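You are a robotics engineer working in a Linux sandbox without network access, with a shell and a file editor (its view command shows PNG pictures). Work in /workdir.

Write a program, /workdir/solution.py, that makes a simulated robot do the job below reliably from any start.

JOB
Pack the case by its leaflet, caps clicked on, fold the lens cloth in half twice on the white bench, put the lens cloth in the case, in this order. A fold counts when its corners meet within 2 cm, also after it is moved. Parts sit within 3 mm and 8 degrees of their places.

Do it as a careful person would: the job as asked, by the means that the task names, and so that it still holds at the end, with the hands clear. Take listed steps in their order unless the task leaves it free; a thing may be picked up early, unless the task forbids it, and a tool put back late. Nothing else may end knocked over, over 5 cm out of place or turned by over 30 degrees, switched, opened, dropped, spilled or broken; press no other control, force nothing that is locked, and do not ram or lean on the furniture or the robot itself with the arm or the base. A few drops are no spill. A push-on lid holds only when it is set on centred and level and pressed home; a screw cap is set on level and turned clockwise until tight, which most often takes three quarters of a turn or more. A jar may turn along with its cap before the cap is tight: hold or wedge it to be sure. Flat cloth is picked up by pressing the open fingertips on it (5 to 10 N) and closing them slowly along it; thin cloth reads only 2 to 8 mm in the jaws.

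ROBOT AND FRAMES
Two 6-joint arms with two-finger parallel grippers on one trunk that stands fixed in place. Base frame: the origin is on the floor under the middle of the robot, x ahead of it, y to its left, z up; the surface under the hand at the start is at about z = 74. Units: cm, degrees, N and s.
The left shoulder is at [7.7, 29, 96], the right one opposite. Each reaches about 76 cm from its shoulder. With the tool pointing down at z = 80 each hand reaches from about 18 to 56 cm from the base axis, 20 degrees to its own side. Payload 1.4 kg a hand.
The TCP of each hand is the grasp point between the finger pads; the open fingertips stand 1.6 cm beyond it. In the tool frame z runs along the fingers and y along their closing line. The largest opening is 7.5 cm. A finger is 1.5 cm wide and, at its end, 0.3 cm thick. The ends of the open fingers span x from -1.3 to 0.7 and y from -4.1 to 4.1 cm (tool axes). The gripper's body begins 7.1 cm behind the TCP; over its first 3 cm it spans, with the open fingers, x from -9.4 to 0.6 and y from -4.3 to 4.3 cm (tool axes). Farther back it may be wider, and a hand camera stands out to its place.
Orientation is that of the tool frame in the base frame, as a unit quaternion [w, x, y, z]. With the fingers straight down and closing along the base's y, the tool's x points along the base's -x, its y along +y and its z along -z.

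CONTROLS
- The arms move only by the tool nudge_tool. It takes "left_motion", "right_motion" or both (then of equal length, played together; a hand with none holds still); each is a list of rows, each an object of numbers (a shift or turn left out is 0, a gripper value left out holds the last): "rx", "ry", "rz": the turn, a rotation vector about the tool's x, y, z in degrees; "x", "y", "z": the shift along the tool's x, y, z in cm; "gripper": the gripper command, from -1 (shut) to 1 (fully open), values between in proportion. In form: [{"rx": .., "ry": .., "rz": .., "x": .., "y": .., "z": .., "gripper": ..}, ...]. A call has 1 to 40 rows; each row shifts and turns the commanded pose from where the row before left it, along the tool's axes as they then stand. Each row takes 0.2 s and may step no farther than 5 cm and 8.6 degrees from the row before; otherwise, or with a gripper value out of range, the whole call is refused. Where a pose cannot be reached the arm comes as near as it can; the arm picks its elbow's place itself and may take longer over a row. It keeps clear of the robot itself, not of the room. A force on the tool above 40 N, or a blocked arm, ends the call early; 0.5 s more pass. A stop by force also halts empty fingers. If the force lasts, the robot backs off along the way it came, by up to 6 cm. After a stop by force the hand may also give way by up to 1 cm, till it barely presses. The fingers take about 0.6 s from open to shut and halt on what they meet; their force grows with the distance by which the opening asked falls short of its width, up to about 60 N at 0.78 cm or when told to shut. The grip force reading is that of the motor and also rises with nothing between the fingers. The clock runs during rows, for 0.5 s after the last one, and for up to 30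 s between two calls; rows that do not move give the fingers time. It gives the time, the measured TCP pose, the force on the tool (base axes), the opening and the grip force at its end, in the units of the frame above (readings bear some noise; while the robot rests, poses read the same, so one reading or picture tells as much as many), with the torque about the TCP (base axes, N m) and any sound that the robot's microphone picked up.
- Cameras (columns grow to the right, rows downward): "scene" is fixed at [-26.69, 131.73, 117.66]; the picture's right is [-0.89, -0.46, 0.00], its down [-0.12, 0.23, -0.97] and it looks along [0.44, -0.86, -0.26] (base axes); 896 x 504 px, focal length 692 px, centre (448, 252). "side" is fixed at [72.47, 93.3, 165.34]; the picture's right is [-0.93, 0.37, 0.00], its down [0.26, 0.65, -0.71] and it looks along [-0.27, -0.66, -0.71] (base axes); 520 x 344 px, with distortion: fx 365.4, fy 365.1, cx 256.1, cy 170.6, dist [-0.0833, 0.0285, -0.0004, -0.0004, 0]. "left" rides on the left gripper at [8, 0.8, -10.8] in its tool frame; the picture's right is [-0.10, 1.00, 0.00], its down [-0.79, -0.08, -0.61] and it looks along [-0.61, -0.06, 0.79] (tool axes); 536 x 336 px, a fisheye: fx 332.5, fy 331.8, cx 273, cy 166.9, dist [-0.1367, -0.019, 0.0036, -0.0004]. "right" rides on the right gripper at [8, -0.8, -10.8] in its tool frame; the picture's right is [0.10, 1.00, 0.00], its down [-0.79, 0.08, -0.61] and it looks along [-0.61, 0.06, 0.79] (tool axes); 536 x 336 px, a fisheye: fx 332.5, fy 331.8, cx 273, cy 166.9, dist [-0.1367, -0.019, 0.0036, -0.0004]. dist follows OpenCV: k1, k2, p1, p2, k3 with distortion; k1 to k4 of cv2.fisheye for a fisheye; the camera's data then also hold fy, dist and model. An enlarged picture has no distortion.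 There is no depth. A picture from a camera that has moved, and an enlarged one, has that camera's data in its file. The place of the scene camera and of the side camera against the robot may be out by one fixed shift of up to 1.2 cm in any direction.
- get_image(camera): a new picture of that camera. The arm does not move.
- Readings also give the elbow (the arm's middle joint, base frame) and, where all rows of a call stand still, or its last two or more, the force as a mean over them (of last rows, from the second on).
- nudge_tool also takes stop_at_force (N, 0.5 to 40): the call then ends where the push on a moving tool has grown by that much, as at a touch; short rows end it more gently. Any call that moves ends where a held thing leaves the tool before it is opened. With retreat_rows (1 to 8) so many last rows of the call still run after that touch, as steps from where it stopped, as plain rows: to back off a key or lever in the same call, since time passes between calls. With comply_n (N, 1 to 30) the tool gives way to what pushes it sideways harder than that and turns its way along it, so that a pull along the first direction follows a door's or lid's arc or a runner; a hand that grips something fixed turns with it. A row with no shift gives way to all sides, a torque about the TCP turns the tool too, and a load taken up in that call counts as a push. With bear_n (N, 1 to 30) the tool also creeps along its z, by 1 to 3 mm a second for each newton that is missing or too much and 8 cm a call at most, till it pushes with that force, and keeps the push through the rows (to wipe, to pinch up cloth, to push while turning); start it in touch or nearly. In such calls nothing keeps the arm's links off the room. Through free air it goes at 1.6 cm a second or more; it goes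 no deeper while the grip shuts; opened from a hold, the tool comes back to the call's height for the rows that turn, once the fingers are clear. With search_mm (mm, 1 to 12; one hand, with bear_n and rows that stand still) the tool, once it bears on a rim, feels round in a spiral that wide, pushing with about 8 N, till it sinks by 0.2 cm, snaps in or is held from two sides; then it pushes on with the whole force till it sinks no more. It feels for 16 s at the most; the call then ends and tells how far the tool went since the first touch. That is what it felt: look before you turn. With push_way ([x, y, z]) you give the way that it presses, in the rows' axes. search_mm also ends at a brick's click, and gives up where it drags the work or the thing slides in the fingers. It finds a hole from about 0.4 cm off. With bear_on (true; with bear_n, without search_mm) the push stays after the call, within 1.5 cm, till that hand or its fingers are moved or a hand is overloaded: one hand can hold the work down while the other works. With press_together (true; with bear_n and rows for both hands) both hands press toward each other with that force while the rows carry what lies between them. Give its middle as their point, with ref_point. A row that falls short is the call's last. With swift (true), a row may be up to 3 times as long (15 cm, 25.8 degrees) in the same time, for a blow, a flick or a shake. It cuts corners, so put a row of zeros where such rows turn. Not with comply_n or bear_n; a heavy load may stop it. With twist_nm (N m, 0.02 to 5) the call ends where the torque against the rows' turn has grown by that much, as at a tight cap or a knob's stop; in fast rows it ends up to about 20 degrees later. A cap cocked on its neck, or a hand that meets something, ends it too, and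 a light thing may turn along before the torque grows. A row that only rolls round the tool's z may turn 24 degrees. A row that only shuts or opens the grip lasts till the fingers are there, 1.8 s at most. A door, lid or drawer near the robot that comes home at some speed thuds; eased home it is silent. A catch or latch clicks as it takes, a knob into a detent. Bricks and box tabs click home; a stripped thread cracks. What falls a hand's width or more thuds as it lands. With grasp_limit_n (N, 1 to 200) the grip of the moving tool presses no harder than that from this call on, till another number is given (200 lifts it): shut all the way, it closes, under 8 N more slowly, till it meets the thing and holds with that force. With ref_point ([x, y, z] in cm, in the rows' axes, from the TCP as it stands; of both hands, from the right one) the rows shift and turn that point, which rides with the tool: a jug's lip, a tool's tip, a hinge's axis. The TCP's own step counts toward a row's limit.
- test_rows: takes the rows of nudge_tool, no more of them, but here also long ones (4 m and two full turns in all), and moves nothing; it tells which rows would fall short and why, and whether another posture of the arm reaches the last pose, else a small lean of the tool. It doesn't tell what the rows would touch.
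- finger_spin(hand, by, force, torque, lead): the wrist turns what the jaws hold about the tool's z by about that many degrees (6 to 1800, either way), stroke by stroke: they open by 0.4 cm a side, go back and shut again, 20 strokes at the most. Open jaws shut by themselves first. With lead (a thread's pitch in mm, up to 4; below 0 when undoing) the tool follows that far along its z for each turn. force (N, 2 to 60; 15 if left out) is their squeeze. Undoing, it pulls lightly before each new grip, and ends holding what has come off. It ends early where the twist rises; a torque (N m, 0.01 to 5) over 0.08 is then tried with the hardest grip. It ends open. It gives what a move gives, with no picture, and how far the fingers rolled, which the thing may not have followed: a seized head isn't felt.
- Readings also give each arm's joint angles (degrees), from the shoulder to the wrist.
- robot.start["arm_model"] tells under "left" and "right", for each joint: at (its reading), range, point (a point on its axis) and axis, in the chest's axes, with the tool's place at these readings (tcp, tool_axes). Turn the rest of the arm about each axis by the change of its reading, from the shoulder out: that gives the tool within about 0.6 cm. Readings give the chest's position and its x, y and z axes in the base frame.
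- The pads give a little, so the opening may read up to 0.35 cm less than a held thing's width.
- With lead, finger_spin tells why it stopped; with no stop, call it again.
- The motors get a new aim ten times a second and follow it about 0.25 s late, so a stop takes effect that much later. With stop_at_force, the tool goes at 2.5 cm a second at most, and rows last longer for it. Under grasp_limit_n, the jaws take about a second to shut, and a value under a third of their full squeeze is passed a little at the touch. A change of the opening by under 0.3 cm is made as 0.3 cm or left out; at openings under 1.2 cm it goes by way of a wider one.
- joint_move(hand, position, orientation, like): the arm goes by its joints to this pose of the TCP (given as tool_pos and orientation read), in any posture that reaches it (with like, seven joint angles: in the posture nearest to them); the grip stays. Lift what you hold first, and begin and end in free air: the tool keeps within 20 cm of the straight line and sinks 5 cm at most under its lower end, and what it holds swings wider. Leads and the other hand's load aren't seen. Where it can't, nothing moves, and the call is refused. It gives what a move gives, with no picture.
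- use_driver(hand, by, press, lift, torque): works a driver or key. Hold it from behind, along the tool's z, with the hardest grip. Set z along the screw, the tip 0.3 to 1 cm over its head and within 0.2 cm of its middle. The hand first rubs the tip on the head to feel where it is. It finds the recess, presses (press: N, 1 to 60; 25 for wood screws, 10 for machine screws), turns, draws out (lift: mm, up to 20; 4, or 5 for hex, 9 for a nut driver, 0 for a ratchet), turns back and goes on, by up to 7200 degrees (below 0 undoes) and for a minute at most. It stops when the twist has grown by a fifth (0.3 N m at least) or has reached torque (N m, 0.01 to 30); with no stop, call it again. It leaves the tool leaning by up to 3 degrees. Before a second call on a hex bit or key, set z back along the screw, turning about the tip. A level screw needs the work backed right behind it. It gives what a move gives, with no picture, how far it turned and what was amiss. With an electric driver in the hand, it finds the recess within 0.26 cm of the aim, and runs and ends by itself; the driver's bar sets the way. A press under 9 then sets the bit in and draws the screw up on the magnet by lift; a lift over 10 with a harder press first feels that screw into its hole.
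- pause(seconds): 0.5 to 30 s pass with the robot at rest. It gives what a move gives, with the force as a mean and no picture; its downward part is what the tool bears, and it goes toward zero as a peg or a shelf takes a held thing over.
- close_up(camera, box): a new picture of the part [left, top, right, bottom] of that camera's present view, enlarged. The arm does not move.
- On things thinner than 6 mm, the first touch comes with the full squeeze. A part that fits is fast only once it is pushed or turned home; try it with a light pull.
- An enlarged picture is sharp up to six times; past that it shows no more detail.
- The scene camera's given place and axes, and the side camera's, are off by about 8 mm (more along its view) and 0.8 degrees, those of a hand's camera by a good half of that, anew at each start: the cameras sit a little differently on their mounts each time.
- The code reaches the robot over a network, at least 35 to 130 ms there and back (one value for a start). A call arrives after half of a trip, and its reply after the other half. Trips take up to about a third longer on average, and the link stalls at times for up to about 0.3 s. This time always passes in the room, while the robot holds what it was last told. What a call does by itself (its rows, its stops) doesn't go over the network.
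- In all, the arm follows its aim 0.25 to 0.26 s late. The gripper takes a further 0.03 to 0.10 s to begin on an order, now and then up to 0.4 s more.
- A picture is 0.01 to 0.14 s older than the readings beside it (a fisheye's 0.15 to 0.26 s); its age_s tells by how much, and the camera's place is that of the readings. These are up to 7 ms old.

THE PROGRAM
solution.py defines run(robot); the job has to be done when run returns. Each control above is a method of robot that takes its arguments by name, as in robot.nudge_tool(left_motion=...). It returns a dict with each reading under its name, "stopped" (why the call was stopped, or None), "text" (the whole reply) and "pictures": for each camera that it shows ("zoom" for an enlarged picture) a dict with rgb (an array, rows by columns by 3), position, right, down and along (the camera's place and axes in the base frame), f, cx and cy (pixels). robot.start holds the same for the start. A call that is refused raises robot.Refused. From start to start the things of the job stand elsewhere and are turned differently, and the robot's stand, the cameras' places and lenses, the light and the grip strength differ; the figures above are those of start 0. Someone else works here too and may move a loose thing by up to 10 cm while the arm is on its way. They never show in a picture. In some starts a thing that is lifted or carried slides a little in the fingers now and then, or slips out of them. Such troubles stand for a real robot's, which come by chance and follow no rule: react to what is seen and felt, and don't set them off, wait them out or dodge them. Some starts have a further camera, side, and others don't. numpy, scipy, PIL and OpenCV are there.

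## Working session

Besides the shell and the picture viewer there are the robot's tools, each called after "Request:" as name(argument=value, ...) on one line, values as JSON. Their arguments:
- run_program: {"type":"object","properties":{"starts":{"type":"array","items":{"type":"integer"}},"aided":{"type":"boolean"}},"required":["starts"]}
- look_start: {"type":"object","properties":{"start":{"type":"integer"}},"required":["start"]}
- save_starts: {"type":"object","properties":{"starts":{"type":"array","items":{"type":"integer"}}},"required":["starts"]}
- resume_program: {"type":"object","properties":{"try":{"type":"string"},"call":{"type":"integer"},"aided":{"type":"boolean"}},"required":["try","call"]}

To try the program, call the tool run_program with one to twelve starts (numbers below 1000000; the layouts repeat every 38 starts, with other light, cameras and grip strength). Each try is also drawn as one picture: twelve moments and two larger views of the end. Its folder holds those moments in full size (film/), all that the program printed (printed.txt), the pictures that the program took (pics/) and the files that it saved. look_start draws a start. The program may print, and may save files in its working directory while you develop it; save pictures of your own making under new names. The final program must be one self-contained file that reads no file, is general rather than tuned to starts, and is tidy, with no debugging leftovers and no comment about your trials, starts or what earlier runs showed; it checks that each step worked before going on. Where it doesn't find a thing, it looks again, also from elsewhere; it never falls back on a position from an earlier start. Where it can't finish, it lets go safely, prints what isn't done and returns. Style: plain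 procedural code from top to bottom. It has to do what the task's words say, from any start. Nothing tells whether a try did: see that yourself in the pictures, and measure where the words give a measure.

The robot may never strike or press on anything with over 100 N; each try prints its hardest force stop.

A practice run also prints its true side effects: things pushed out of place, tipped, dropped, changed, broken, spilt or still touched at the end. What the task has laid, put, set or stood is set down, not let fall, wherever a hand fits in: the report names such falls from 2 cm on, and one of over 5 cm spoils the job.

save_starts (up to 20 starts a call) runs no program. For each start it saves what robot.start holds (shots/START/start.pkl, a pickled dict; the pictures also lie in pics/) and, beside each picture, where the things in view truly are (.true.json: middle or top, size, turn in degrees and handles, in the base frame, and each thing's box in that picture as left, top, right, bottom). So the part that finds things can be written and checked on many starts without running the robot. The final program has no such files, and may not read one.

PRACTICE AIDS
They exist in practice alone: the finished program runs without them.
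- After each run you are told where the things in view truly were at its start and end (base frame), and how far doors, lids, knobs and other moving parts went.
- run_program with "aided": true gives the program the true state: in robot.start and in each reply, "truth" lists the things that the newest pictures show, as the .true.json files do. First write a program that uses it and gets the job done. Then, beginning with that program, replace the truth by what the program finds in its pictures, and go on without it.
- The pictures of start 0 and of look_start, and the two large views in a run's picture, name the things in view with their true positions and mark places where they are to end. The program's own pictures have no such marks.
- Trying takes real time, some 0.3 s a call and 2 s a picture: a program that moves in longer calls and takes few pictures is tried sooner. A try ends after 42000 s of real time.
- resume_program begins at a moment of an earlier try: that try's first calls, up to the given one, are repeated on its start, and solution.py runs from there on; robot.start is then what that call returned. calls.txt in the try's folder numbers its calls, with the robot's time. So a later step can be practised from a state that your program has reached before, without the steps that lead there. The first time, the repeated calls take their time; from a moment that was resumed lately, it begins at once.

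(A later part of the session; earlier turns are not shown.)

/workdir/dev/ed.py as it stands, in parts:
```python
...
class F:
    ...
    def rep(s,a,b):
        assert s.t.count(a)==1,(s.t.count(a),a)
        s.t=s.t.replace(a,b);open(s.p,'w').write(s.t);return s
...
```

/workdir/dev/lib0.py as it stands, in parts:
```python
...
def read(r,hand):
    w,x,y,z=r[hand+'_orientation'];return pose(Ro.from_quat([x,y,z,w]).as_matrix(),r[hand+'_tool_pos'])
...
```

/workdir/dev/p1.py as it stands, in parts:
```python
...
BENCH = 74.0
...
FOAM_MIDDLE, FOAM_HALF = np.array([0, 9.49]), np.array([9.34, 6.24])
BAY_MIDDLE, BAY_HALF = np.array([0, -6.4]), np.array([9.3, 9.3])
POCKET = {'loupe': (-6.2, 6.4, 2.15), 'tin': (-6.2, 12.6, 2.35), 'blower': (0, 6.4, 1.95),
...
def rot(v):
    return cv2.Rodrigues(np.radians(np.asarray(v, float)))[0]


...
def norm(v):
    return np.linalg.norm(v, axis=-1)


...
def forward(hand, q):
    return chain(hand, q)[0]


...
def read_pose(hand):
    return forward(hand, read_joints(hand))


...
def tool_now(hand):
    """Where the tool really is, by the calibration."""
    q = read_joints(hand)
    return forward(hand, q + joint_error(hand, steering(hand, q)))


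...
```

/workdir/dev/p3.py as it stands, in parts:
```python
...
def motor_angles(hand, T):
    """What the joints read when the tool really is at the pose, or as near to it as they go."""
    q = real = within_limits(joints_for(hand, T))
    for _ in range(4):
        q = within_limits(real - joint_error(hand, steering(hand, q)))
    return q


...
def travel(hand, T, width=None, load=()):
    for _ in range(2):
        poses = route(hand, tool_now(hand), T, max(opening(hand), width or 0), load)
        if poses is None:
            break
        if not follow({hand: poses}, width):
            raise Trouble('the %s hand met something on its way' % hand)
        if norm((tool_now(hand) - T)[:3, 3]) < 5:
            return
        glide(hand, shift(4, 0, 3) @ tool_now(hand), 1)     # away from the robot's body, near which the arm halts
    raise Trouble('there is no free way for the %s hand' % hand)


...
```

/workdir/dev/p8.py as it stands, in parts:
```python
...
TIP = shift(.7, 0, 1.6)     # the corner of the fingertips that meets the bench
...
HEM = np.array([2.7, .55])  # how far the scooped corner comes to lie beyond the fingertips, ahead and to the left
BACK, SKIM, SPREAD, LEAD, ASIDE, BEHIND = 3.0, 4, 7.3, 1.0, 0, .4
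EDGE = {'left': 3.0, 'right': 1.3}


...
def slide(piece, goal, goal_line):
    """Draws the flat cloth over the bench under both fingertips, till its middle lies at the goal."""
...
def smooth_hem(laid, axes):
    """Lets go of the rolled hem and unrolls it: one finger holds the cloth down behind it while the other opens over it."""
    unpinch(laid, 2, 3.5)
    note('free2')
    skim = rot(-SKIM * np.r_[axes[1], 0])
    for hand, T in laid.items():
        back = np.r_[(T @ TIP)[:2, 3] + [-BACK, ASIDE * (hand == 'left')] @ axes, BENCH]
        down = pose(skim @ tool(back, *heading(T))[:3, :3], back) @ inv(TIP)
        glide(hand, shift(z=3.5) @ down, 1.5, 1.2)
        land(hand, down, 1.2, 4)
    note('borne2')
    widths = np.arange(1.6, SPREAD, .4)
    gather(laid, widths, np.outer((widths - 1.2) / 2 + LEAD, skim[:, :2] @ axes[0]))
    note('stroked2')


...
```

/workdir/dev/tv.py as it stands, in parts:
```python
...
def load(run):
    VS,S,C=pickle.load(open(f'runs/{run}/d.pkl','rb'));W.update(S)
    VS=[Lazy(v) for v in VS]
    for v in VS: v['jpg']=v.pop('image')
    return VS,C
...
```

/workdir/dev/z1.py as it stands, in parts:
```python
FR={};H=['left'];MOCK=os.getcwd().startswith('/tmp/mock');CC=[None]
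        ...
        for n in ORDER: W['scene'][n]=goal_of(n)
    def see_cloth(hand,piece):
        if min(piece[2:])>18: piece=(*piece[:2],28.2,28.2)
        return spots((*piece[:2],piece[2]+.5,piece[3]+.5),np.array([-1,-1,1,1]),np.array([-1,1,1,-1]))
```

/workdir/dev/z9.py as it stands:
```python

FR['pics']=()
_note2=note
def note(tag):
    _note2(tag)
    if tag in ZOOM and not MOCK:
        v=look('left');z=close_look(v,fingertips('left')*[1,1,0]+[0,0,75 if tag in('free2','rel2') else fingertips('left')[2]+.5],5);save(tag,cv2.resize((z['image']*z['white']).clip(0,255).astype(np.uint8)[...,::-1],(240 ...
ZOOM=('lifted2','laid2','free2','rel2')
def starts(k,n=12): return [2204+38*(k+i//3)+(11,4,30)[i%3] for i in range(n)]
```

```bash
cd /workdir/dev; cat ../runs/105_start2852/log.txt | cut -c1-220; cat p5.py; cat p6.py
```

```text
34 68.7 PLAN loupe right pitch 20.0 z 3.8 [-20.  20.] [40. 20.] 
  TROUBLE <run_path>.Trouble: there is no free way for the left hand
  TROUBLE <run_path>.Trouble: there is no free way for the left hand
  TROUBLE <run_path>.Trouble: there is no free way for the left hand
  TROUBLE <run_path>.Trouble: there is no free way for the left hand
  TROUBLE <run_path>.Trouble: there is no free way for the left hand
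  TROUBLE <run_path>.Trouble: the loupe does not get into its place
END 54 126.7 271
end     u [-36.6 -26.7   0.   -9.8] v [16.9 -9.4  0.  26.3] z [0.1 0.1 0.1 0.1] max 40.3 w 7.5 7.5 [-23.9  29.2  30.3] 54
# ---------------------------------------------------------------- planning the packing

ORDER = ('loupe', 'tin', 'blower', 'brush', 'cleaner', 'swab tube', 'tin cap', 'swab cap', 'cleaner cap')
# For each cap: the part it closes, the height of its seat on that part and the height of the neck's top.
CAP = {'tin cap': ('tin', 2.37, 3.2), 'swab cap': ('swab tube', 5.92, 6.86), 'cleaner cap': ('cleaner', 6.04, 7.04)}
# For each part: the radius where it is held, heights of the fingertips over its foot, and the squeeze (N).
HOLD = {'loupe': (1.8, (2.0,), 45), 'tin': (2.3, (1.5,), 45), 'blower': (2.25, (2.3, 3.0), 25),
        'brush': (1.1, (2.2, 3.0), 45), 'cleaner': (1.68, (2.6, 3.9), 40), 'swab tube': (1.28, (2.8, 4.1), 40),
        'tin cap': (2.4, (.2,), 35), 'swab cap': (1.39, (.25,), 35), 'cleaner cap': (1.44, (.5, 1.1), 35)}
PITCHES = (-42, -34, -10, 0, 10, 20, 28, 35, 41, 46, 50, 54, 58)
TURNS = np.array([twist([0, 0, 0, 0, 0, yaw]) for yaw in range(-180, 180, 10)])
EYE = np.array([8, 0, -10.8])       # the hand's camera in the tool frame


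def goal_of(name):
    """Where a part belongs."""
    if name in CAP:
        return goal_of(CAP[name][0]) @ shift(z=CAP[name][1])
    return W['scene']['case'] @ shift(*POCKET[name][:2], CASE_FLOOR)


def hold_of(name, tip, pitch):
    """The tool's pose in the frame of a part that it holds with its fingertips at this height."""
    s, c = np.sin(np.radians(pitch)), np.cos(np.radians(pitch))
    return tool([-(.9 if name in CAP or name == 'tin' else .5) * s, 0, tip + 1.6 * c + .75 * abs(s)], 0, pitch)


def hold_costs(hand, name, hold, frames, spare):
    """For each pose of the part, the least cost at which the hand holds it so, and the index of the turn for that."""
    poses = np.array(frames)[:, None] @ TURNS @ hold
    room = np.minimum(joint_room(hand, poses), joint_room(hand, shift(z=4) @ poses) + 2)
    cost = np.where((room > 0) & (poses[..., 2, 2] < -.45),
                    1.2 * np.exp(-room / 6) + .001 * abs(joints_for(hand, poses)[..., 5]), np.inf)
    fine = np.isfinite(cost)
    if fine.any():
        body = np.vstack([hand_points(2 * HOLD[name][0] + spare), [(11.5, y, -21) for y in (-3.5, 0, 3.5)]])
        sight = placed_points(poses[fine], np.outer(np.linspace(.25, 1, 7), EYE - [0, 0, 4]))
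        cost[fine] += (crowding(placed_points(poses[fine], body), [name])
                       + .6 * (floor_under(sight, 0, [name]) > sight[..., 2]).any(1))
    return cost.min(1), cost.argmin(1)


def free_stands(name):
    """Poses in which the part could stand on the bench for a while."""
    places = apply(W['scene']['case'], grid_points(np.arange(-26, 7, 4), np.arange(-30, 27, 4), 0))
    return [shift(*p) for p in places[(floor_under(places, 5.5, [name]) == BENCH) & (places[:, 0] > W['front'] + 4)]
            if not len(W['cloth']) or cv2.pointPolygonTest(np.float32(W['cloth']), tuple(p[:2]), True) < -4]


def plan_move(name):
    """The hand, its hold, and the part's pose at both ends of the move: to its place, or to a stand on the way there."""
    holds = [(hand, hold_of(name, tip, pitch), .05 * (hand != W['active']) + (pitch - 12) ** 2 / 5000 + tip / 20
              + .3 * sum(miss[:2] == (name, hand) and abs(miss[2] - pitch) < 9 for miss in W['missed']))
             for hand in SIDE for tip in HOLD[name][1] for pitch in PITCHES]
    start, goal, extra = W['scene'][name], goal_of(name), np.array([h[2] for h in holds])

    def costs(frames, spare):
        return map(np.array, zip(*(hold_costs(hand, name, hold, frames, spare) for hand, hold, _ in holds)))

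    (leave, leave_turn), (arrive, arrive_turn) = costs([start], 1.6), costs([goal], .7)
    i = (leave[:, 0] + arrive[:, 0] + extra).argmin()
    cost, end = leave[i, 0] + arrive[i, 0], goal @ TURNS[arrive_turn[i, 0]]
    stands = free_stands(name) if cost > leave.min() + arrive.min() + .6 else []
    if stands:
        pause, pause_turn = costs(stands, 1.6)
        first, second = pause + leave + extra[:, None], pause + arrive + extra[:, None]
        k = (first.min(0) + second.min(0)).argmin()
        j, last = first[:, k].argmin(), second[:, k].argmin()
        by_stand = max(leave[j, 0], pause[j, k]) + max(arrive[last, 0], pause[last, k]) + .3
        if by_stand < cost:
            i, cost, end = j, by_stand, stands[k] @ TURNS[pause_turn[j, k]]
    if cost > 12:
        raise Trouble('no hand can bring the %s to its place' % name)
    return *holds[i][:2], start @ TURNS[leave_turn[i, 0]], end


def plan_stand(hand, name):
    """The best pose in which to stand the held part on the bench, as upright as the hand can have it."""
    pitch = heading(inv(W['grip']))[1]
    lean = twist([0, 0, 0, 0, pitch - np.clip(pitch, PITCHES[0], PITCHES[-2]), 0])
    lean[2, 3] = -apply(lean, part_points(name))[:, 2].min()
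    stands = np.reshape(free_stands(name), (-1, 4, 4))
    cost, turn = hold_costs(hand, name, lean @ inv(W['grip']), stands, 1.6)
    cost += norm(stands[:, :3, 3] - tool_now(hand)[:3, 3]) / 50
    return cheapest(zip(cost, stands @ TURNS[turn] @ lean), 'set the %s down' % name)[0]


# ---------------------------------------------------------------- packing

IN_FINGERS = np.array([.6, .25, .6, 2, 6, .001])
SWINGS = (0, 20, -20, 40, -40)
IN_CASE = np.array([.3, .3, .3, 6, 6, .001])
ASIDE = .15 * np.array([(0, 0), (0, 0), (-1, 0), (1, 0), (0, 1), (0, -1), (0, 0)])      # aims of the tries to set a part in


def look_at(hand, name, around=3):
    """A picture and a close look at a part. Other loose parts that the picture shows to be gone are forgotten."""
    view, half = look(hand), height_of(name) / 2
    for other, T in list(W['scene'].items()):
        if other not in (name, 'case') and T[2, 3] < BENCH + .3:
            _, share, count, _ = fit([view], other, T, ON_BENCH / 2, (1, .4, .15))
            if count > 30 and share < .3:
                note(('aim', 'gone', other))
                lose(other)
    return [view, close_look(view, apply(W['scene'][name], [0, 0, half - .5]), half + around)]


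def follow_case(view):
    """If the view shows the case elsewhere, moves it there with its contents; tells whether it did."""
    seen, case = see_case(view), W['scene']['case']
    off = np.zeros(6) if seen is None else between(case, seen[0]) * [1, 1, 0, 0, 0, 1]
    moved = norm(off[:2]) > 1.5 or abs(off[5]) > 3
    for name in ['case'] + [name for name in SHAPE if seated(name)] if moved else []:
        W['scene'][name] = case @ twist(off) @ inv(case) @ W['scene'][name]
    return moved


def watch(hand, name, held=()):
    """Views of a part from the hand and, if the case shows how they go together, one from the parked hand."""
    views = look_at(hand, name)
    aligned = align(views, held)
    if (not aligned or norm((views[0]['tool'] - tool_now(hand))[:3, 3]) > 1.2) and follow_case(look(OTHER[hand])):
        raise Trouble('the case has been moved')
    if aligned:
        far = look_at(OTHER[hand], name, 8)
        for view in far:
            view['other hand'] = views[0]['tool'], opening(hand)
        if align(far):
            return views + far[1:]
    return views


def find_again(name):
    """Seeks a part that is not where it was thought to be: first near there, then all over the bench."""
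    places, views = ground_places(), []
    regions = [places[norm(places - W['lost'][name]) < 15]] if name in W['lost'] else []
    for region, looks in zip(regions + [places], (3, 6) if regions else (7,)):
        targets = region[::1 + len(region) // 150] + [0, 0, 2]
        need = np.ones(len(targets))
        for k in range(looks):
            hand, T, worth = best_view(SIDE, targets, need)
            use(hand)
            travel(hand, T, FULL_OPEN)
            views.append(look(hand))
            align(views[-1:])
            need = need * (1 - .8 * worth)
            found = search_part(views[-3:], name, region) if k else None
            if found is not None:
                W['scene'][name] = found
                return
    raise Trouble('the %s is not to be found' % name)


def lose(name):
    if name in W['scene']:
        W['lost'][name] = np.r_[W['scene'].pop(name)[:2, 3], BENCH]


def holds(hand, name):
    return W['squeeze'][hand] < 200 and -1.5 < opening(hand) - 2 * HOLD[name][0] < .8 and opening(hand) > .5


def pick(hand, name, hold):
    """Takes a part with the hold and lifts it a little; tells whether it was there and came along."""
    width, planned = 2 * HOLD[name][0] + 2, W['scene'][name]
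    above = planned @ hold @ shift(z=-np.clip((height_of(name) + 2.8 - hold[2, 3]) / -hold[2, 2], 5, 9))
    cloud = apply(above, hand_points(width))
    travel(hand, shift(z=np.clip((floor_under(cloud, 1.2) + 1.2 - cloud[:, 2]).max(), 0, 8)) @ above, width)
    for rise, spread in ((1.0, .8), (0, .3)):
        spread = [spread, spread, .2, .001, .001, .001] if planned[2, 2] > .9999 else [spread] * 3 + [4, 4, .001]
        seen = see_part(look_at(hand, name), name, [W['scene'][name]], spread)
        if seen is None or norm(seen[:3, 3] - planned[:3, 3]) > 2:
            if rise:
                return False
            seen = W['scene'][name]
        W['scene'][name], T = seen, shift(z=rise) @ seen @ hold
        if rise:
            travel(hand, T)
        else:
            glide(hand, T, .5)
        settle(hand, T, within=(.3, .3, .3, 3, 3, 5) if rise else (.12, .12, .12, 1.2, 1.2, 5))
    note(('down', hand, name))
    W['grip'] = inv(tool_now(hand)) @ seen
    W['grip'][1, 3] = 0
    W['first grip'] = W['grip']
    W['squeeze'][hand] = HOLD[name][2]
    set_fingers(hand, [0, 0])
    if holds(hand, name):
        glide(hand, shift(z=2) @ tool_now(hand), .5)
    note(('up', hand, name))
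    return holds(hand, name)


def see_held(hand, name, goal, swings=(0,)):
    """Finds how the part lies in the fingers. Gives its goal, moved by the arm's present error."""
    if not holds(hand, name):
        raise Trouble('the %s slipped from the fingers' % name)
    W['scene'][name] = tool_now(hand) @ W['grip']
    views = watch(hand, name, [name])
    pads = views[0]['tool'] @ shift(z=1)
    guesses = [pads @ twist([0, 0, 0, 0, swing, 0]) @ inv(pads) @ W['scene'][name] @ shift(z=-slip)
               for swing in swings for slip in (0, 1)]
    seen = see_part(views, name, guesses, IN_FINGERS / (1 if len(views) > 2 else 2))
    if seen is None:
        raise Trouble('the %s is not seen in the fingers' % name)
    W['scene'][name], W['grip'] = seen, inv(views[0]['tool']) @ seen
    if name in CAP and goal[2, 3] > BENCH + 2:
        base = see_part(views, CAP[name][0], [goal_of(CAP[name][0])], [.2, .2, .1, 4, 4, .001])
        goal = goal if base is None else pose(goal[:3, :3], apply(base, [0, 0, CAP[name][1]]))
    note(('held', name, seen, goal, len(views)))
    return tool_now(hand) @ inv(views[0]['tool']) @ goal


def carry(hand, name, goal):
    """Brings the held part to a pose in free air."""
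    travel(hand, goal @ inv(W['grip']), load=(name, apply(W['grip'], part_points(name))))


def hover(hand, goal, rise, within):
    """Brings the held part over the goal: first up or across, then down."""
    miss = miss_of(hand, shift(z=rise) @ goal, W['grip'])
    if norm(miss[:2]) > .3 and abs(miss[2]) > .3:
        corner = shift(*-miss[:2], rise) if miss[2] > 0 else shift(z=rise - miss[2])
        settle(hand, corner @ goal, W['grip'], (.25, .25, .3, 4, 4, 8), 4)
    if miss[2] < -.8:
        glide(hand, shift(z=rise + .2) @ goal @ inv(W['grip']), .5)
    settle(hand, shift(z=rise) @ goal, W['grip'], (within, within, .2, 1.5, 1.5, 6))


def strain(hand, grip, forces):
    """By how many degrees each joint gives when the frame grip pushes with each force (base axes)."""
    now = tool_now(hand)
    lever = np.degrees(jacobian(hand, joints_for(hand, now), shift(*(now @ grip)[:3, 3]))[:3]) / 100
    return forces @ lever / STIFFNESS


def leads(hand, grip, forces):
    """By how much each joint's command has to lead for the frame grip to push with each force."""
    lead = strain(hand, grip, forces)
    return W['sag'][hand] + lead + SLACK * np.tanh(lead)


def press(hand, grip, force):
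    """Pushes the frame grip straight down with the force."""
    start, end = joints_for(hand, W['command'][hand]), read_joints(hand) + leads(hand, grip, np.array([0, 0, -force]))
    return send({hand: [start + (end - start) * k for k in (.34, .67, 1, 1)]})


def rub(hand, T, force, sideways):
    """Presses the held part down at the pose and pushes it round in all directions, so that it finds its way in."""
    k = np.arange(14)
    round_about = sideways * np.interp(k, [0, 2, 11, 13], [0, 1, 1, 0])[:, None] * direction(45 * k + 180) * [1, 1.4]
    forces = np.c_[(round_about + [.08 * force, 0]) @ T[:2, :2].T, -force * np.interp(k, [0, 2, 11, 13], [.3, 1, 1, .7])]
    return send({hand: motor_angles(hand, T @ inv(W['grip'])) + leads(hand, W['grip'], forces)})


def lower(hand, goal, entry, lean):
    """Lowers the held part step by step, but no farther than it follows. Gives its height over the goal."""
    for k, rise in enumerate(np.arange(entry - .3, -.75, -.45)):
        glide(hand, shift(z=rise) @ goal @ twist(lean * ([k < 1] * 3 + [k < 2] * 3)) @ inv(W['grip']), .25)
        left = -miss_of(hand, goal, W['grip'])[2]
        if left > rise + .5 or left < .15:
            break
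    return left


def aim(hand, name, place, goal, spot, rise):
    """Brings the held part by sight over a spot near its goal. Gives the goal as last seen."""
    for _ in range(3):
        hover(hand, goal @ spot, rise, .15)
        goal = see_held(hand, name, place)
        slid = between(inv(W['first grip']), inv(W['grip']))
        if norm(slid[:3]) > 1.8 or norm(slid[3:]) > 12:
            raise Trouble('the %s has slid in the fingers' % name)
        miss = miss_of(hand, goal @ spot, W['grip'])
        if norm(miss[:2]) < .25 and norm(miss[3:5]) < 3:
            break
    hover(hand, goal @ spot, rise, .1)
    return goal


def insert(hand, name, place):
    """Sets the held part into its pocket or onto its neck, edge first, and sees that it has gone in straight."""
    entry = CAP[name][2] - CAP[name][1] if name in CAP else FOAM_TOP - CASE_FLOOR
    over = height_of(CAP[name][0]) - CAP[name][1] if name in CAP else entry
    deep, lean = max(entry - .5, .55), np.array([-.25, 0, 0, 0, -4 if name in CAP else 4, 0])
    carry(hand, name, shift(z=over + 2) @ place)
    goal = see_held(hand, name, place, SWINGS)
    if norm(between(W['first grip'], W['grip'])[3:]) > 12:
        raise Trouble('the %s has swung in the fingers' % name)
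    hover(hand, goal, over + .8, .2)
    for aside in ASIDE:
        goal = aim(hand, name, place, goal, shift(*aside) @ twist(lean), entry + .6)
        spot = goal @ shift(*aside)
        left = lower(hand, spot, entry, lean)
        note(('tap', hand, name, goal))
        for sideways in (1, 1.8, 2.6):
            if left > deep and norm(miss_of(hand, spot, W['grip'])[:2]) < .45 and 'snap' not in W['heard']:
                rub(hand, shift(z=entry - .1) @ spot @ twist(lean * [0, 0, 0, 1, 1, 1]), 4, sideways)
                left = -miss_of(hand, goal, W['grip'])[2]
                note(('rub', hand, name, goal))
        if 'snap' in W['heard']:
            return
        if left < deep + .15:
            glide(hand, shift(z=-.3) @ goal @ inv(W['grip']), .25)
            goal = see_held(hand, name, place)
            miss = miss_of(hand, goal, W['grip'])
            note(('in', name, miss))
            if -miss[2] < deep and norm(miss[:2]) < .35 and norm(miss[3:5]) < 8:
                return
        press(hand, np.eye(4), 0)
        glide(hand, shift(z=entry + .8 + miss_of(hand, goal, W['grip'])[2]) @ tool_now(hand), .3)
    raise Trouble('the %s does not go in' % name)


def click_on(hand, name):
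    """Presses a held cap harder and harder till it snaps on."""
    for force in range(4, 33, 4):
        if 'snap' in W['heard'] or not press(hand, W['grip'], force):
            break
    note(('clicked', name, force, W['heard']))
    if 'snap' in W['heard']:
        W['clicked'].add(name)


def set_down(hand, name, place):
    """Stands the held part on the bench."""
    carry(hand, name, shift(z=2) @ place)
    try:
        place = see_held(hand, name, place, SWINGS)
    except Trouble:
        if not holds(hand, name):
            raise
    hover(hand, place, .7, .5)
    glide(hand, shift(z=-.6) @ place @ inv(W['grip']), .3)
    W['scene'][name] = shift(*(tool_now(hand) @ W['grip'])[:2, 3], BENCH)


def put_aside(hand, name):
    """Stands the held part on some free spot; tells whether it stayed in the fingers till there."""
    for _ in range(3):
        try:
            set_down(hand, name, plan_stand(hand, name))
            return True
        except Trouble:
            note(('trouble',))
            W['scene'][name] = tool_now(hand) @ W['grip']
            if not holds(hand, name):
                return False
            glide(hand, shift(z=3) @ tool_now(hand), 1)
    foot = apply(tool_now(hand) @ W['grip'], part_points(name))
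    glide(hand, shift(z=(floor_under(foot, 0, [name]) - foot[:, 2]).max()) @ tool_now(hand), .5)
    return False


def let_go(hand, name):
    """Eases the arm, opens the fingers as far as there is room and lifts them off the part."""
    press(hand, np.eye(4), 0)
    T, widths = tool_now(hand), 2 * HOLD[name][0] + np.array([.9, 1.4, 2])
    costs = np.array([crowding(apply(T, hand_points(width)), [name]) for width in widths])
    set_fingers(hand, [widths[costs <= costs[0] + .1].max()] * 2)
    W['squeeze'][hand] = 200
    glide(hand, T @ shift(z=-np.clip((W['scene'][name][2, 3] + height_of(name) + 2.5 - T[2, 3]) / -T[2, 2], 5, 8)), 1)


def seated(name):
    if name not in W['scene'] or name in CAP and name not in W['clicked']:
        return False
    off = between(goal_of(name), W['scene'][name])
    return norm(off[:2]) < .4 and abs(off[2]) < .25 and norm(off[3:5]) < 6.5


def review(hand, name):
    """Looks whether the part just put in, and those before it, sit in their places."""
    W['scene'][name] = goal_of(name)
    views = watch(hand, name)
    for other in ORDER:
        if other == name or seated(other) or other in W['clicked'] and other not in W['scene']:
            goal = goal_of(other)
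            _, share, count, _ = fit(views, other, goal, IN_CASE / 6, (.15, .1))
            note(('review', other, share, count))
            W['scene'][other] = goal
            if other == name or share < .6 and count > 60:
                guesses = [goal @ twist([0, 0, rise, *tilt * direction(way), 0])
                           for rise, tilt in ((.7, 20), (1, 45)) for way in range(0, 360, 60)]
                seen = see_part(views, other, [goal, goal @ shift(z=1.3)] + guesses, IN_CASE)
                note(('seat', other, seen))
                if seen is None:
                    lose(other)
                else:
                    W['scene'][other] = seen


def move_part(name):
    """Takes a part to its place or nearer to it. If that goes amiss, it is stood on the bench or sought anew."""
    for cap in W['clicked']:
        if CAP[cap][0] == name:
            W['scene'].pop(cap, None)
    hand, hold, W['scene'][name], end = plan_move(name)
    use(hand)
    W['heard'], there = '', False
    try:
        there = pick(hand, name, hold)
        if not there:
            raise Trouble('the %s was not taken' % name)
        if end[2, 3] > BENCH:
            insert(hand, name, end)
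            if name in CAP:
                click_on(hand, name)
        else:
            set_down(hand, name, end)
    except Trouble:
        note(('trouble',))
        W['missed'].append((name, hand, heading(hold)[1]))
        if holds(hand, name):
            there = put_aside(hand, name)
        elif W['squeeze'][hand] < 200:
            there, W['scene'][name] = False, tool_now(hand) @ W['grip']
    let_go(hand, name)
    if norm((W['scene'][name] - goal_of(name))[:2, 3]) < 1.5:
        review(hand, name)
    elif not there:
        lose(name)


def pack_case():
    """Puts the parts in and the caps on, in the leaflet's order, till all are seen in their places."""
    tries = dict.fromkeys(ORDER, 0)
    while not all(map(seated, ORDER)):
        unplaced = [name for name in ORDER if not seated(name)]
        name = next((name for name in unplaced if name not in {*W['scene'], *W['clicked']} and tries[name] < 3), unplaced[0])
        tries[name] += 1
        if tries[name] > 14:
            raise Trouble('the %s does not get into its place' % name)
        try:
            if name in W['scene']:
                move_part(name)
            else:
                find_again(name)
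        except Trouble:
            note(('trouble',))
            tries[name] += 2
            lose(name)
            back_off()
```

```bash
cd /workdir/dev; cat > dup.py <<'E'
import ast,collections
n=collections.Counter()
for i in range(1,10):
    for s in ast.parse(open(f'/workdir/dev/p{i}.py').read()).body:
        if isinstance(s,(ast.FunctionDef,ast.ClassDef)): n[s.name]+=1
        elif isinstance(s,ast.Assign):
            for t in s.targets:
                for x in ast.walk(t):
                    if isinstance(x,ast.Name): n[x.id]+=1
import re
t=''.join(open(f'/workdir/dev/p{i}.py').read() for i in range(1,10))
print('dups',[k for k,v in n.items() if v>1],'unused',[k for k in n if len(re.findall(r'\b'+k+r'\b',t))<2])
E
python3 dup.py; cat /tmp/m0.txt /tmp/m1.txt
```

```text
dups ['ASIDE'] unused ['BAY_HALF']
Not done: folding the cloth, putting the cloth in the case, as the cloth does not get folded.
MOCK 0 done 57 calls 119 s sim 309 s real
MOCK 2 done 141 calls 370 s sim 75 s real
Not done: folding the cloth, putting the cloth in the case, as the cloth does not get folded.
MOCK 1 done 57 calls 120 s sim 305 s real
MOCK 3 done 141 calls 363 s sim 77 s real
```

```bash
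cd /workdir/dev; pkill -f mock.py; cut -c1-200 /tmp/mock0/log.txt | head -20; ls ../runs/105_start2852; sed -n 28,58p ../runs/105_start2852/calls.txt | cut -c1-260; cat p4.py | sed -n '/def best_view/,/^def find_case/p' | head -120
```

```text
STAGE PACKED call 34 45.8000000000001 31 None
cost reach the cloth with both hands 0.5
cost slide the cloth into reach -23.7
cost reach the cloth with both hands 0.5
cost slide the cloth into reach -23.7
cost reach the cloth with both hands 0.5
cost slide the cloth into reach -23.7
cost reach the cloth with both hands 0.5
cost slide the cloth into reach -23.7
STAGE FLAT call 62 97.20000000000047 39 (array([58.1 , 24.75]), 98.53076362609863, 28.200000762939453, 28.199996948242188)
cost lay down the folded cloth 4.8
cost look at the cloth 217.1
  TROUBLE Trouble: there is no way to look at the cloth
STAGE FLAT call 65 103.20000000000051 53 (array([58.1 , 24.75]), 98.53076267242432, 28.19999885559082, 28.200000762939453)
cost lay down the folded cloth 4.8
cost look at the cloth 217.1
  TROUBLE Trouble: there is no way to look at the cloth
STAGE FLAT call 68 106.00000000000051 95 (array([58.1 , 24.75]), 98.53076267242432, 28.200000762939453, 28.200000762939453)
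cost lay down the folded cloth 4.8
cost look at the cloth 217.1
calls.txt
d.pkl
film
film.png
log.txt
pics
printed.txt
solution.py
28 58.2 s get_image
29 61.5 s nudge_tool
30 61.6 s get_image
31 64.9 s nudge_tool
32 65.0 s get_image
33 68.7 s nudge_tool
34 68.8 s get_image
35 90.7 s nudge_tool
36 92.4 s nudge_tool
37 94.5 s nudge_tool
38 96.1 s nudge_tool
39 98.3 s nudge_tool
40 100.1 s nudge_tool
41 102.1 s nudge_tool
42 104.0 s nudge_tool
43 106.1 s nudge_tool
44 107.9 s nudge_tool
45 110.0 s nudge_tool
46 111.6 s nudge_tool
47 113.7 s nudge_tool
48 115.4 s nudge_tool
49 117.4 s nudge_tool
50 119.3 s nudge_tool
51 121.5 s nudge_tool
52 123.1 s nudge_tool
53 125.1 s nudge_tool
54 126.7 s nudge_tool
55 126.8 s get_image
56 127.0 s get_image
57 127.1 s get_image
def best_view(hands, targets, need):
    """The hand and pose that show most of what is still needed at the target points, and what they show of each."""
    best, middle = (0, None, None, None), np.average(targets, axis=0, weights=need + 1e-6)
    spots = [np.r_[middle[:2] + (x, y), z] for x in (-20, -10, 0, 10) for y in range(-30, 31, 10) for z in (92, 100)]
    poses = np.array([tool(p, yaw, pitch) for p in spots for yaw in range(-90, 91, 30) for pitch in (-35, -20, -5, 10)])
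    for hand in hands:
        view = W['open view'][hand]
        fine = poses[(joint_room(hand, poses) > 4) & (poses[:, 1, 3] * SIDE[hand] > -22)]
        cloud = placed_points(fine, few_hand_points(FULL_OPEN))
        fine = fine[(cloud[..., 2] > floor_under(cloud, 3) + 3).all(1)]
        if len(fine):
            local = np.einsum('nji,nkj->nki', fine[:, :3, :3], targets - fine[:, None, :3, 3])
            sight = (fine @ inv(view['tool']) @ view['camera'])[:, None, :3, 3] - targets
            worth = (usable(view, project(view, apply(view['tool'], local))) * np.minimum(1, 33 / norm(sight)) ** 2
                     * np.minimum(1, unit(sight)[..., 2] / .75) ** 2)
            i = (worth @ need).argmax()
            best = max(best, (worth[i] @ need, hand, fine[i], worth[i]), key=lambda entry: entry[0])
    if best[1] is None:
        raise Trouble('no hand can look at the place')
    return best[1:]


def use(hand):
    """Gets the other hand out of the way."""
    if W['active'] not in (None, hand):
        park(W['active'])
    W['active'] = hand


def survey():
    """Looks over the bench, calibrates both arms on the case and finds the parts."""
    sightings, views = [], []

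    def sight(hand, T):
        travel(hand, T, FULL_OPEN)
        view = W['open view'][hand] = look(hand)
        views.append(view)
        seen = see_case(view)
        if seen:
            W['scene'].setdefault('case', pose(rot([0, 0, np.degrees(seen[0][1, 0])]), [*seen[0][:2, 3], BENCH]))
            sightings.append((view, inv(view['camera']) @ seen[0], seen[1]))
            calibrate(sightings, [])
        return seen

    for hand in SIDE:
        anchor(hand, tool([28, 20 * SIDE[hand], 101]))
    park('left')
    for hand in ('right', 'left'):
        use(hand)
        s = SIDE[hand]
        for y, yaw in ((-22, 0), (-5, 30), (-38, -10)):
            if 'case' not in W['scene']:
                sight(hand, tool([31, y, 97], yaw, 3))
        if 'case' not in W['scene']:
            raise Trouble('the case is not in sight')
        case = W['scene']['case']
        for x, y, yaw, pitch in (((-18, -8, 15, 12), (-11, 9, 45, 20), (-10, 9, -20, 20), (-15, 6, 20, 33)) if s < 0 else
                                 ((-20, 22, -30, 12), (-12, 15, -70, 20), (-12, 15, -5, 20), (-15, 15, -30, 33))):
            for T in (case @ tool([x - back, y, 14.5], yaw, pitch) for back in (0, 4, 8)):
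                if joint_room(hand, T) > 3 and route(hand, tool_now(hand), T, FULL_OPEN):
                    sight(hand, T)
                    break
        targets = apply(case, grid_points(np.arange(-31, 9, 3), np.arange(-40, 41, 4), 2))
        targets = targets[(abs(apply(inv(case), targets)[:, :2]) > CASE_HALF).any(1)]
        need = np.where(s * (targets[:, 1] - case[1, 3]) > -10, 1.0, .2)
        for _ in range(3):
            _, T, worth = best_view([hand], targets, need)
            sight(hand, T)
            need = need * (1 - .8 * worth)
    calibrate(sightings, [(W['open view'][h], see_fingertips([v for v in views if v['hand'] == h])) for h in SIDE])
    for view in views:
        place_view(view)
        align([view])
    find_parts(views)
    return views
```

```bash
cd /workdir/dev; cat dbg.py | cut -c1-260 | head -50
```

```text
import pickle,os,time,traceback,inspect,sys
np.set_printoptions(precision=2,suppress=True,linewidth=180)
LOG=open('log.txt','w');VIEWS=[];CALLS=[]
def log(*a): print(*a,file=LOG,flush=True)
def begin(robot):
    W.update({'robot':robot,'reply':robot.start,'scene':{},'offset':{h:np.zeros(6) for h in SIDE},'drift':{h:np.zeros(3) for h in SIDE},'mount':{h:np.eye(4) for h in SIDE},'command':{},'sag':{h:np.zeros(6) for h in SIDE},'squeeze':{h:200 for h in SIDE},'heard'
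def pack_view(v):
    v={k:a for k,a in v.items() if k not in('free','hulls')};v['image']=cv2.imencode('.jpg',(v['image']*v['white']).round().astype(np.uint8),[cv2.IMWRITE_JPEG_QUALITY,96,cv2.IMWRITE_JPEG_SAMPLING_FACTOR,cv2.IMWRITE_JPEG_SAMPLING_FACTOR_444])[1];return v
def who(k=2): return sys._getframe(k).f_code.co_name
_make_view=make_view
def make_view(*a):
    v=_make_view(*a);v['id']=len(VIEWS);v['scene']=dict(W['scene']);v['n']=len(CALLS);VIEWS.append(pack_view(v));CALLS.append(None);return v
_call=call
def call(tool_name,**a):
    r=_call(tool_name,**a);CALLS.append({k:v for k,v in r.items() if k not in('pictures','truth')})
    extra=[l for l in r['text'].split('\n') if l.strip() and not l.startswith(('left_','right_','chest','time_s','left joints allow','right joints allow','stops so far'))]
    if r['stopped'] or extra: log('   !',len(CALLS),r['stopped'],' '.join(extra)[:200])
    return r
def dump():
    pickle.dump((VIEWS,{k:W[k] for k in W if k in('scene','offset','mount','drift','cloth','front','whites','clicked','lost','sag')},CALLS),open('d.pkl','wb'))
```

```bash
cd /workdir/dev; python3 - <<'E'
import pickle,numpy as np
V,Wd,C=pickle.load(open('../runs/105_start2852/d.pkl','rb'))
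for i,c in enumerate(C):
    if c and 24<i<44: print(i+1,c['time_s'],c['left_tool_pos'],c['left_joint angles'],c['right_tool_pos'],c['stopped'])
print(C[34]['text'])
print(Wd['offset'],Wd['drift'])
E
```

```text
27 58.1 [33.23, 1.45, 87.73] [49.0, 15.8, 0.0, 112.4, 24.5, 100.8, 17.3] [28.41, -46.46, 103.47] None
29 61.5 [23.33, 0.52, 91.77] [52.2, 29.4, 0.0, 83.5, 75.1, 87.0, 53.2] [28.41, -46.46, 103.47] None
31 64.9 [36.79, 18.7, 92.3] [21.7, 31.9, 0.0, 79.0, 78.5, 91.2, -6.9] [28.41, -46.46, 103.47] None
33 68.7 [35.33, 22.12, 92.44] [25.3, 17.0, 0.0, 99.4, 69.6, 95.2, -62.9] [28.41, -46.46, 103.47] None
35 90.7 [29.88, 46.4, 102.83] [-39.3, 0.9, 0.0, 91.9, 86.8, 67.8, -109.8] [28.41, -46.46, 103.47] None
36 92.4 [35.57, 47.79, 105.64] [-34.6, 9.6, 0.0, 76.3, 87.3, 68.5, -105.0] [28.41, -46.47, 103.47] None
37 94.5 [29.86, 46.35, 102.49] [-39.3, 1.8, 0.0, 91.8, 87.2, 67.8, -109.9] [28.41, -46.46, 103.47] None
38 96.1 [35.59, 47.99, 105.33] [-34.9, 10.4, 0.0, 76.0, 87.5, 68.5, -105.1] [28.41, -46.47, 103.47] None
39 98.3 [29.86, 46.23, 102.26] [-39.1, 1.7, 0.0, 92.3, 86.9, 67.8, -109.8] [28.41, -46.46, 103.47] None
40 100.1 [35.56, 47.81, 105.1] [-34.7, 10.4, 0.0, 76.5, 87.5, 68.4, -104.9] [28.41, -46.47, 103.47] None
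41 102.1 [29.93, 46.35, 102.38] [-39.2, 1.8, 0.0, 92.0, 86.9, 67.8, -109.7] [28.41, -46.46, 103.47] None
42 104.0 [35.77, 47.93, 105.29] [-34.6, 10.8, 0.0, 75.6, 87.5, 68.5, -104.6] [28.41, -46.47, 103.47] None
43 106.1 [29.99, 46.4, 102.61] [-39.3, 1.8, 0.0, 91.5, 87.0, 67.6, -109.6] [28.41, -46.46, 103.47] None
44 107.9 [35.75, 48.0, 105.39] [-34.9, 10.5, 0.0, 75.9, 87.3, 68.2, -104.7] [28.41, -46.47, 103.47] None
time_s: 90.7
left_tool_pos: [29.88, 46.4, 102.83]
left_orientation: [0.186, 0.566, 0.801, -0.049]
left_wrist_force: [-0.6, -1.2, -0.7]
left_moment: [0.02, -0.01, 0.05]
left_width: 7.5
left_gripper_force: 0.1
left_joint angles: [-39.3, 0.9, 0.0, 91.9, 86.8, 67.8, -109.8]
left_elbow: [7.91, 31.5, 122.38]
right_tool_pos: [28.41, -46.46, 103.47]
right_orientation: [0.206, -0.516, 0.83, 0.046]
right_wrist_force: [-1.9, 1.9, -3.0]
right_moment: [-0.04, -0.01, -0.05]
right_width: 7.5
right_gripper_force: 0.1
right_joint angles: [-42.6, -1.7, 0.0, 93.2, 87.1, 65.6, -105.9]
right_elbow: [6.9, -30.8, 122.41]
left joints allow a turn about the tool's z of: [0.0, -70.0]
chest position: [0.01, -0.0, 95.99]
chest axes: [[1.0, 0.0, 0.0], [0.0, 1.0, 0.0], [0.0, 0.0, 1.0]]
{'left': array([-0.17587082, -0.50044139,  1.09516289, -4.44153956, -0.81753221,
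       -1.38629971]), 'right': array([-0.29093179,  0.09041071,  0.68059436,  0.40182452,  0.66918053,
       -0.42211497])} {'left': array([-1.18276218,  0.25280749,  0.36898901]), 'right': array([ 0.66877832,  0.74512898, -0.04542224])}
```

```bash
cd /workdir/dev; python3 - <<'E'
from ed import F
F('p3.py').rep("if norm((tool_now(hand) - T)[:3, 3]) < 5:","if norm((read_pose(hand) - forward(hand, motor_angles(hand, T)))[:3, 3]) < 5:")
F('p1.py').rep("BAY_MIDDLE, BAY_HALF = np.array([0, -6.4]), np.array([9.3, 9.3])","BAY_MIDDLE = np.array([0, -6.4])")
f=F('p8.py')
f.rep("""BACK, SKIM, SPREAD, LEAD, ASIDE, BEHIND = 3.0, 4, 7.3, 1.0, 0, .4
EDGE = {'left': 3.0, 'right': 1.3}
""","""EDGE = {'left': 3.0, 'right': 1.3}      # how far from the strip's sides the hands scoop
BEHIND = .4
""")
f.rep("skim = rot(-SKIM * np.r_[axes[1], 0])","skim = rot(-4 * np.r_[axes[1], 0])")
f.rep("np.r_[(T @ TIP)[:2, 3] + [-BACK, ASIDE * (hand == 'left')] @ axes, BENCH]","np.r_[(T @ TIP)[:2, 3] - 3 * axes[0], BENCH]")
f.rep("np.arange(1.6, SPREAD, .4)","np.arange(1.6, 7.3, .4)")
f.rep("(widths - 1.2) / 2 + LEAD,","(widths - 1.2) / 2 + 1,")
F('z1.py').rep("""    def see_cloth(hand,piece):
""","""    def slide(piece,goal,goal_line,_s=slide): _s(piece,goal,goal_line);FR['slid']=(goal,goal_line)
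    def see_cloth(hand,piece):
        if 'slid' in FR: piece=(*FR.pop('slid'),*piece[2:])
""")
E
grep -n "BAY_HALF" *.py | cut -c1-100 | head; python3 dup.py; ./b.sh z2.py z9.py
export OMP_NUM_THREADS=1 OPENBLAS_NUM_THREADS=1
(SEP=1 nohup python3 -u mock.py $(seq 0 2 37) > /tmp/m0.txt 2>&1 &) ; PACK=1 timeout 570 python3 mock.py 2
```

```text
dups [] unused []
MOCK 2 done 296 calls 602 s sim 200 s real
```

```bash
cd /workdir/dev; export OMP_NUM_THREADS=1 OPENBLAS_NUM_THREADS=1; (SEP=1 nohup python3 -u mock.py $(seq 1 2 37) > /tmp/m1.txt 2>&1 &) ; sleep 3; cat /tmp/m0.txt
```

```text
Not done: folding the cloth, putting the cloth in the case, as the cloth does not get folded.
MOCK 0 done 87 calls 219 s sim 128 s real
MOCK 2 done 126 calls 332 s sim 63 s real
```

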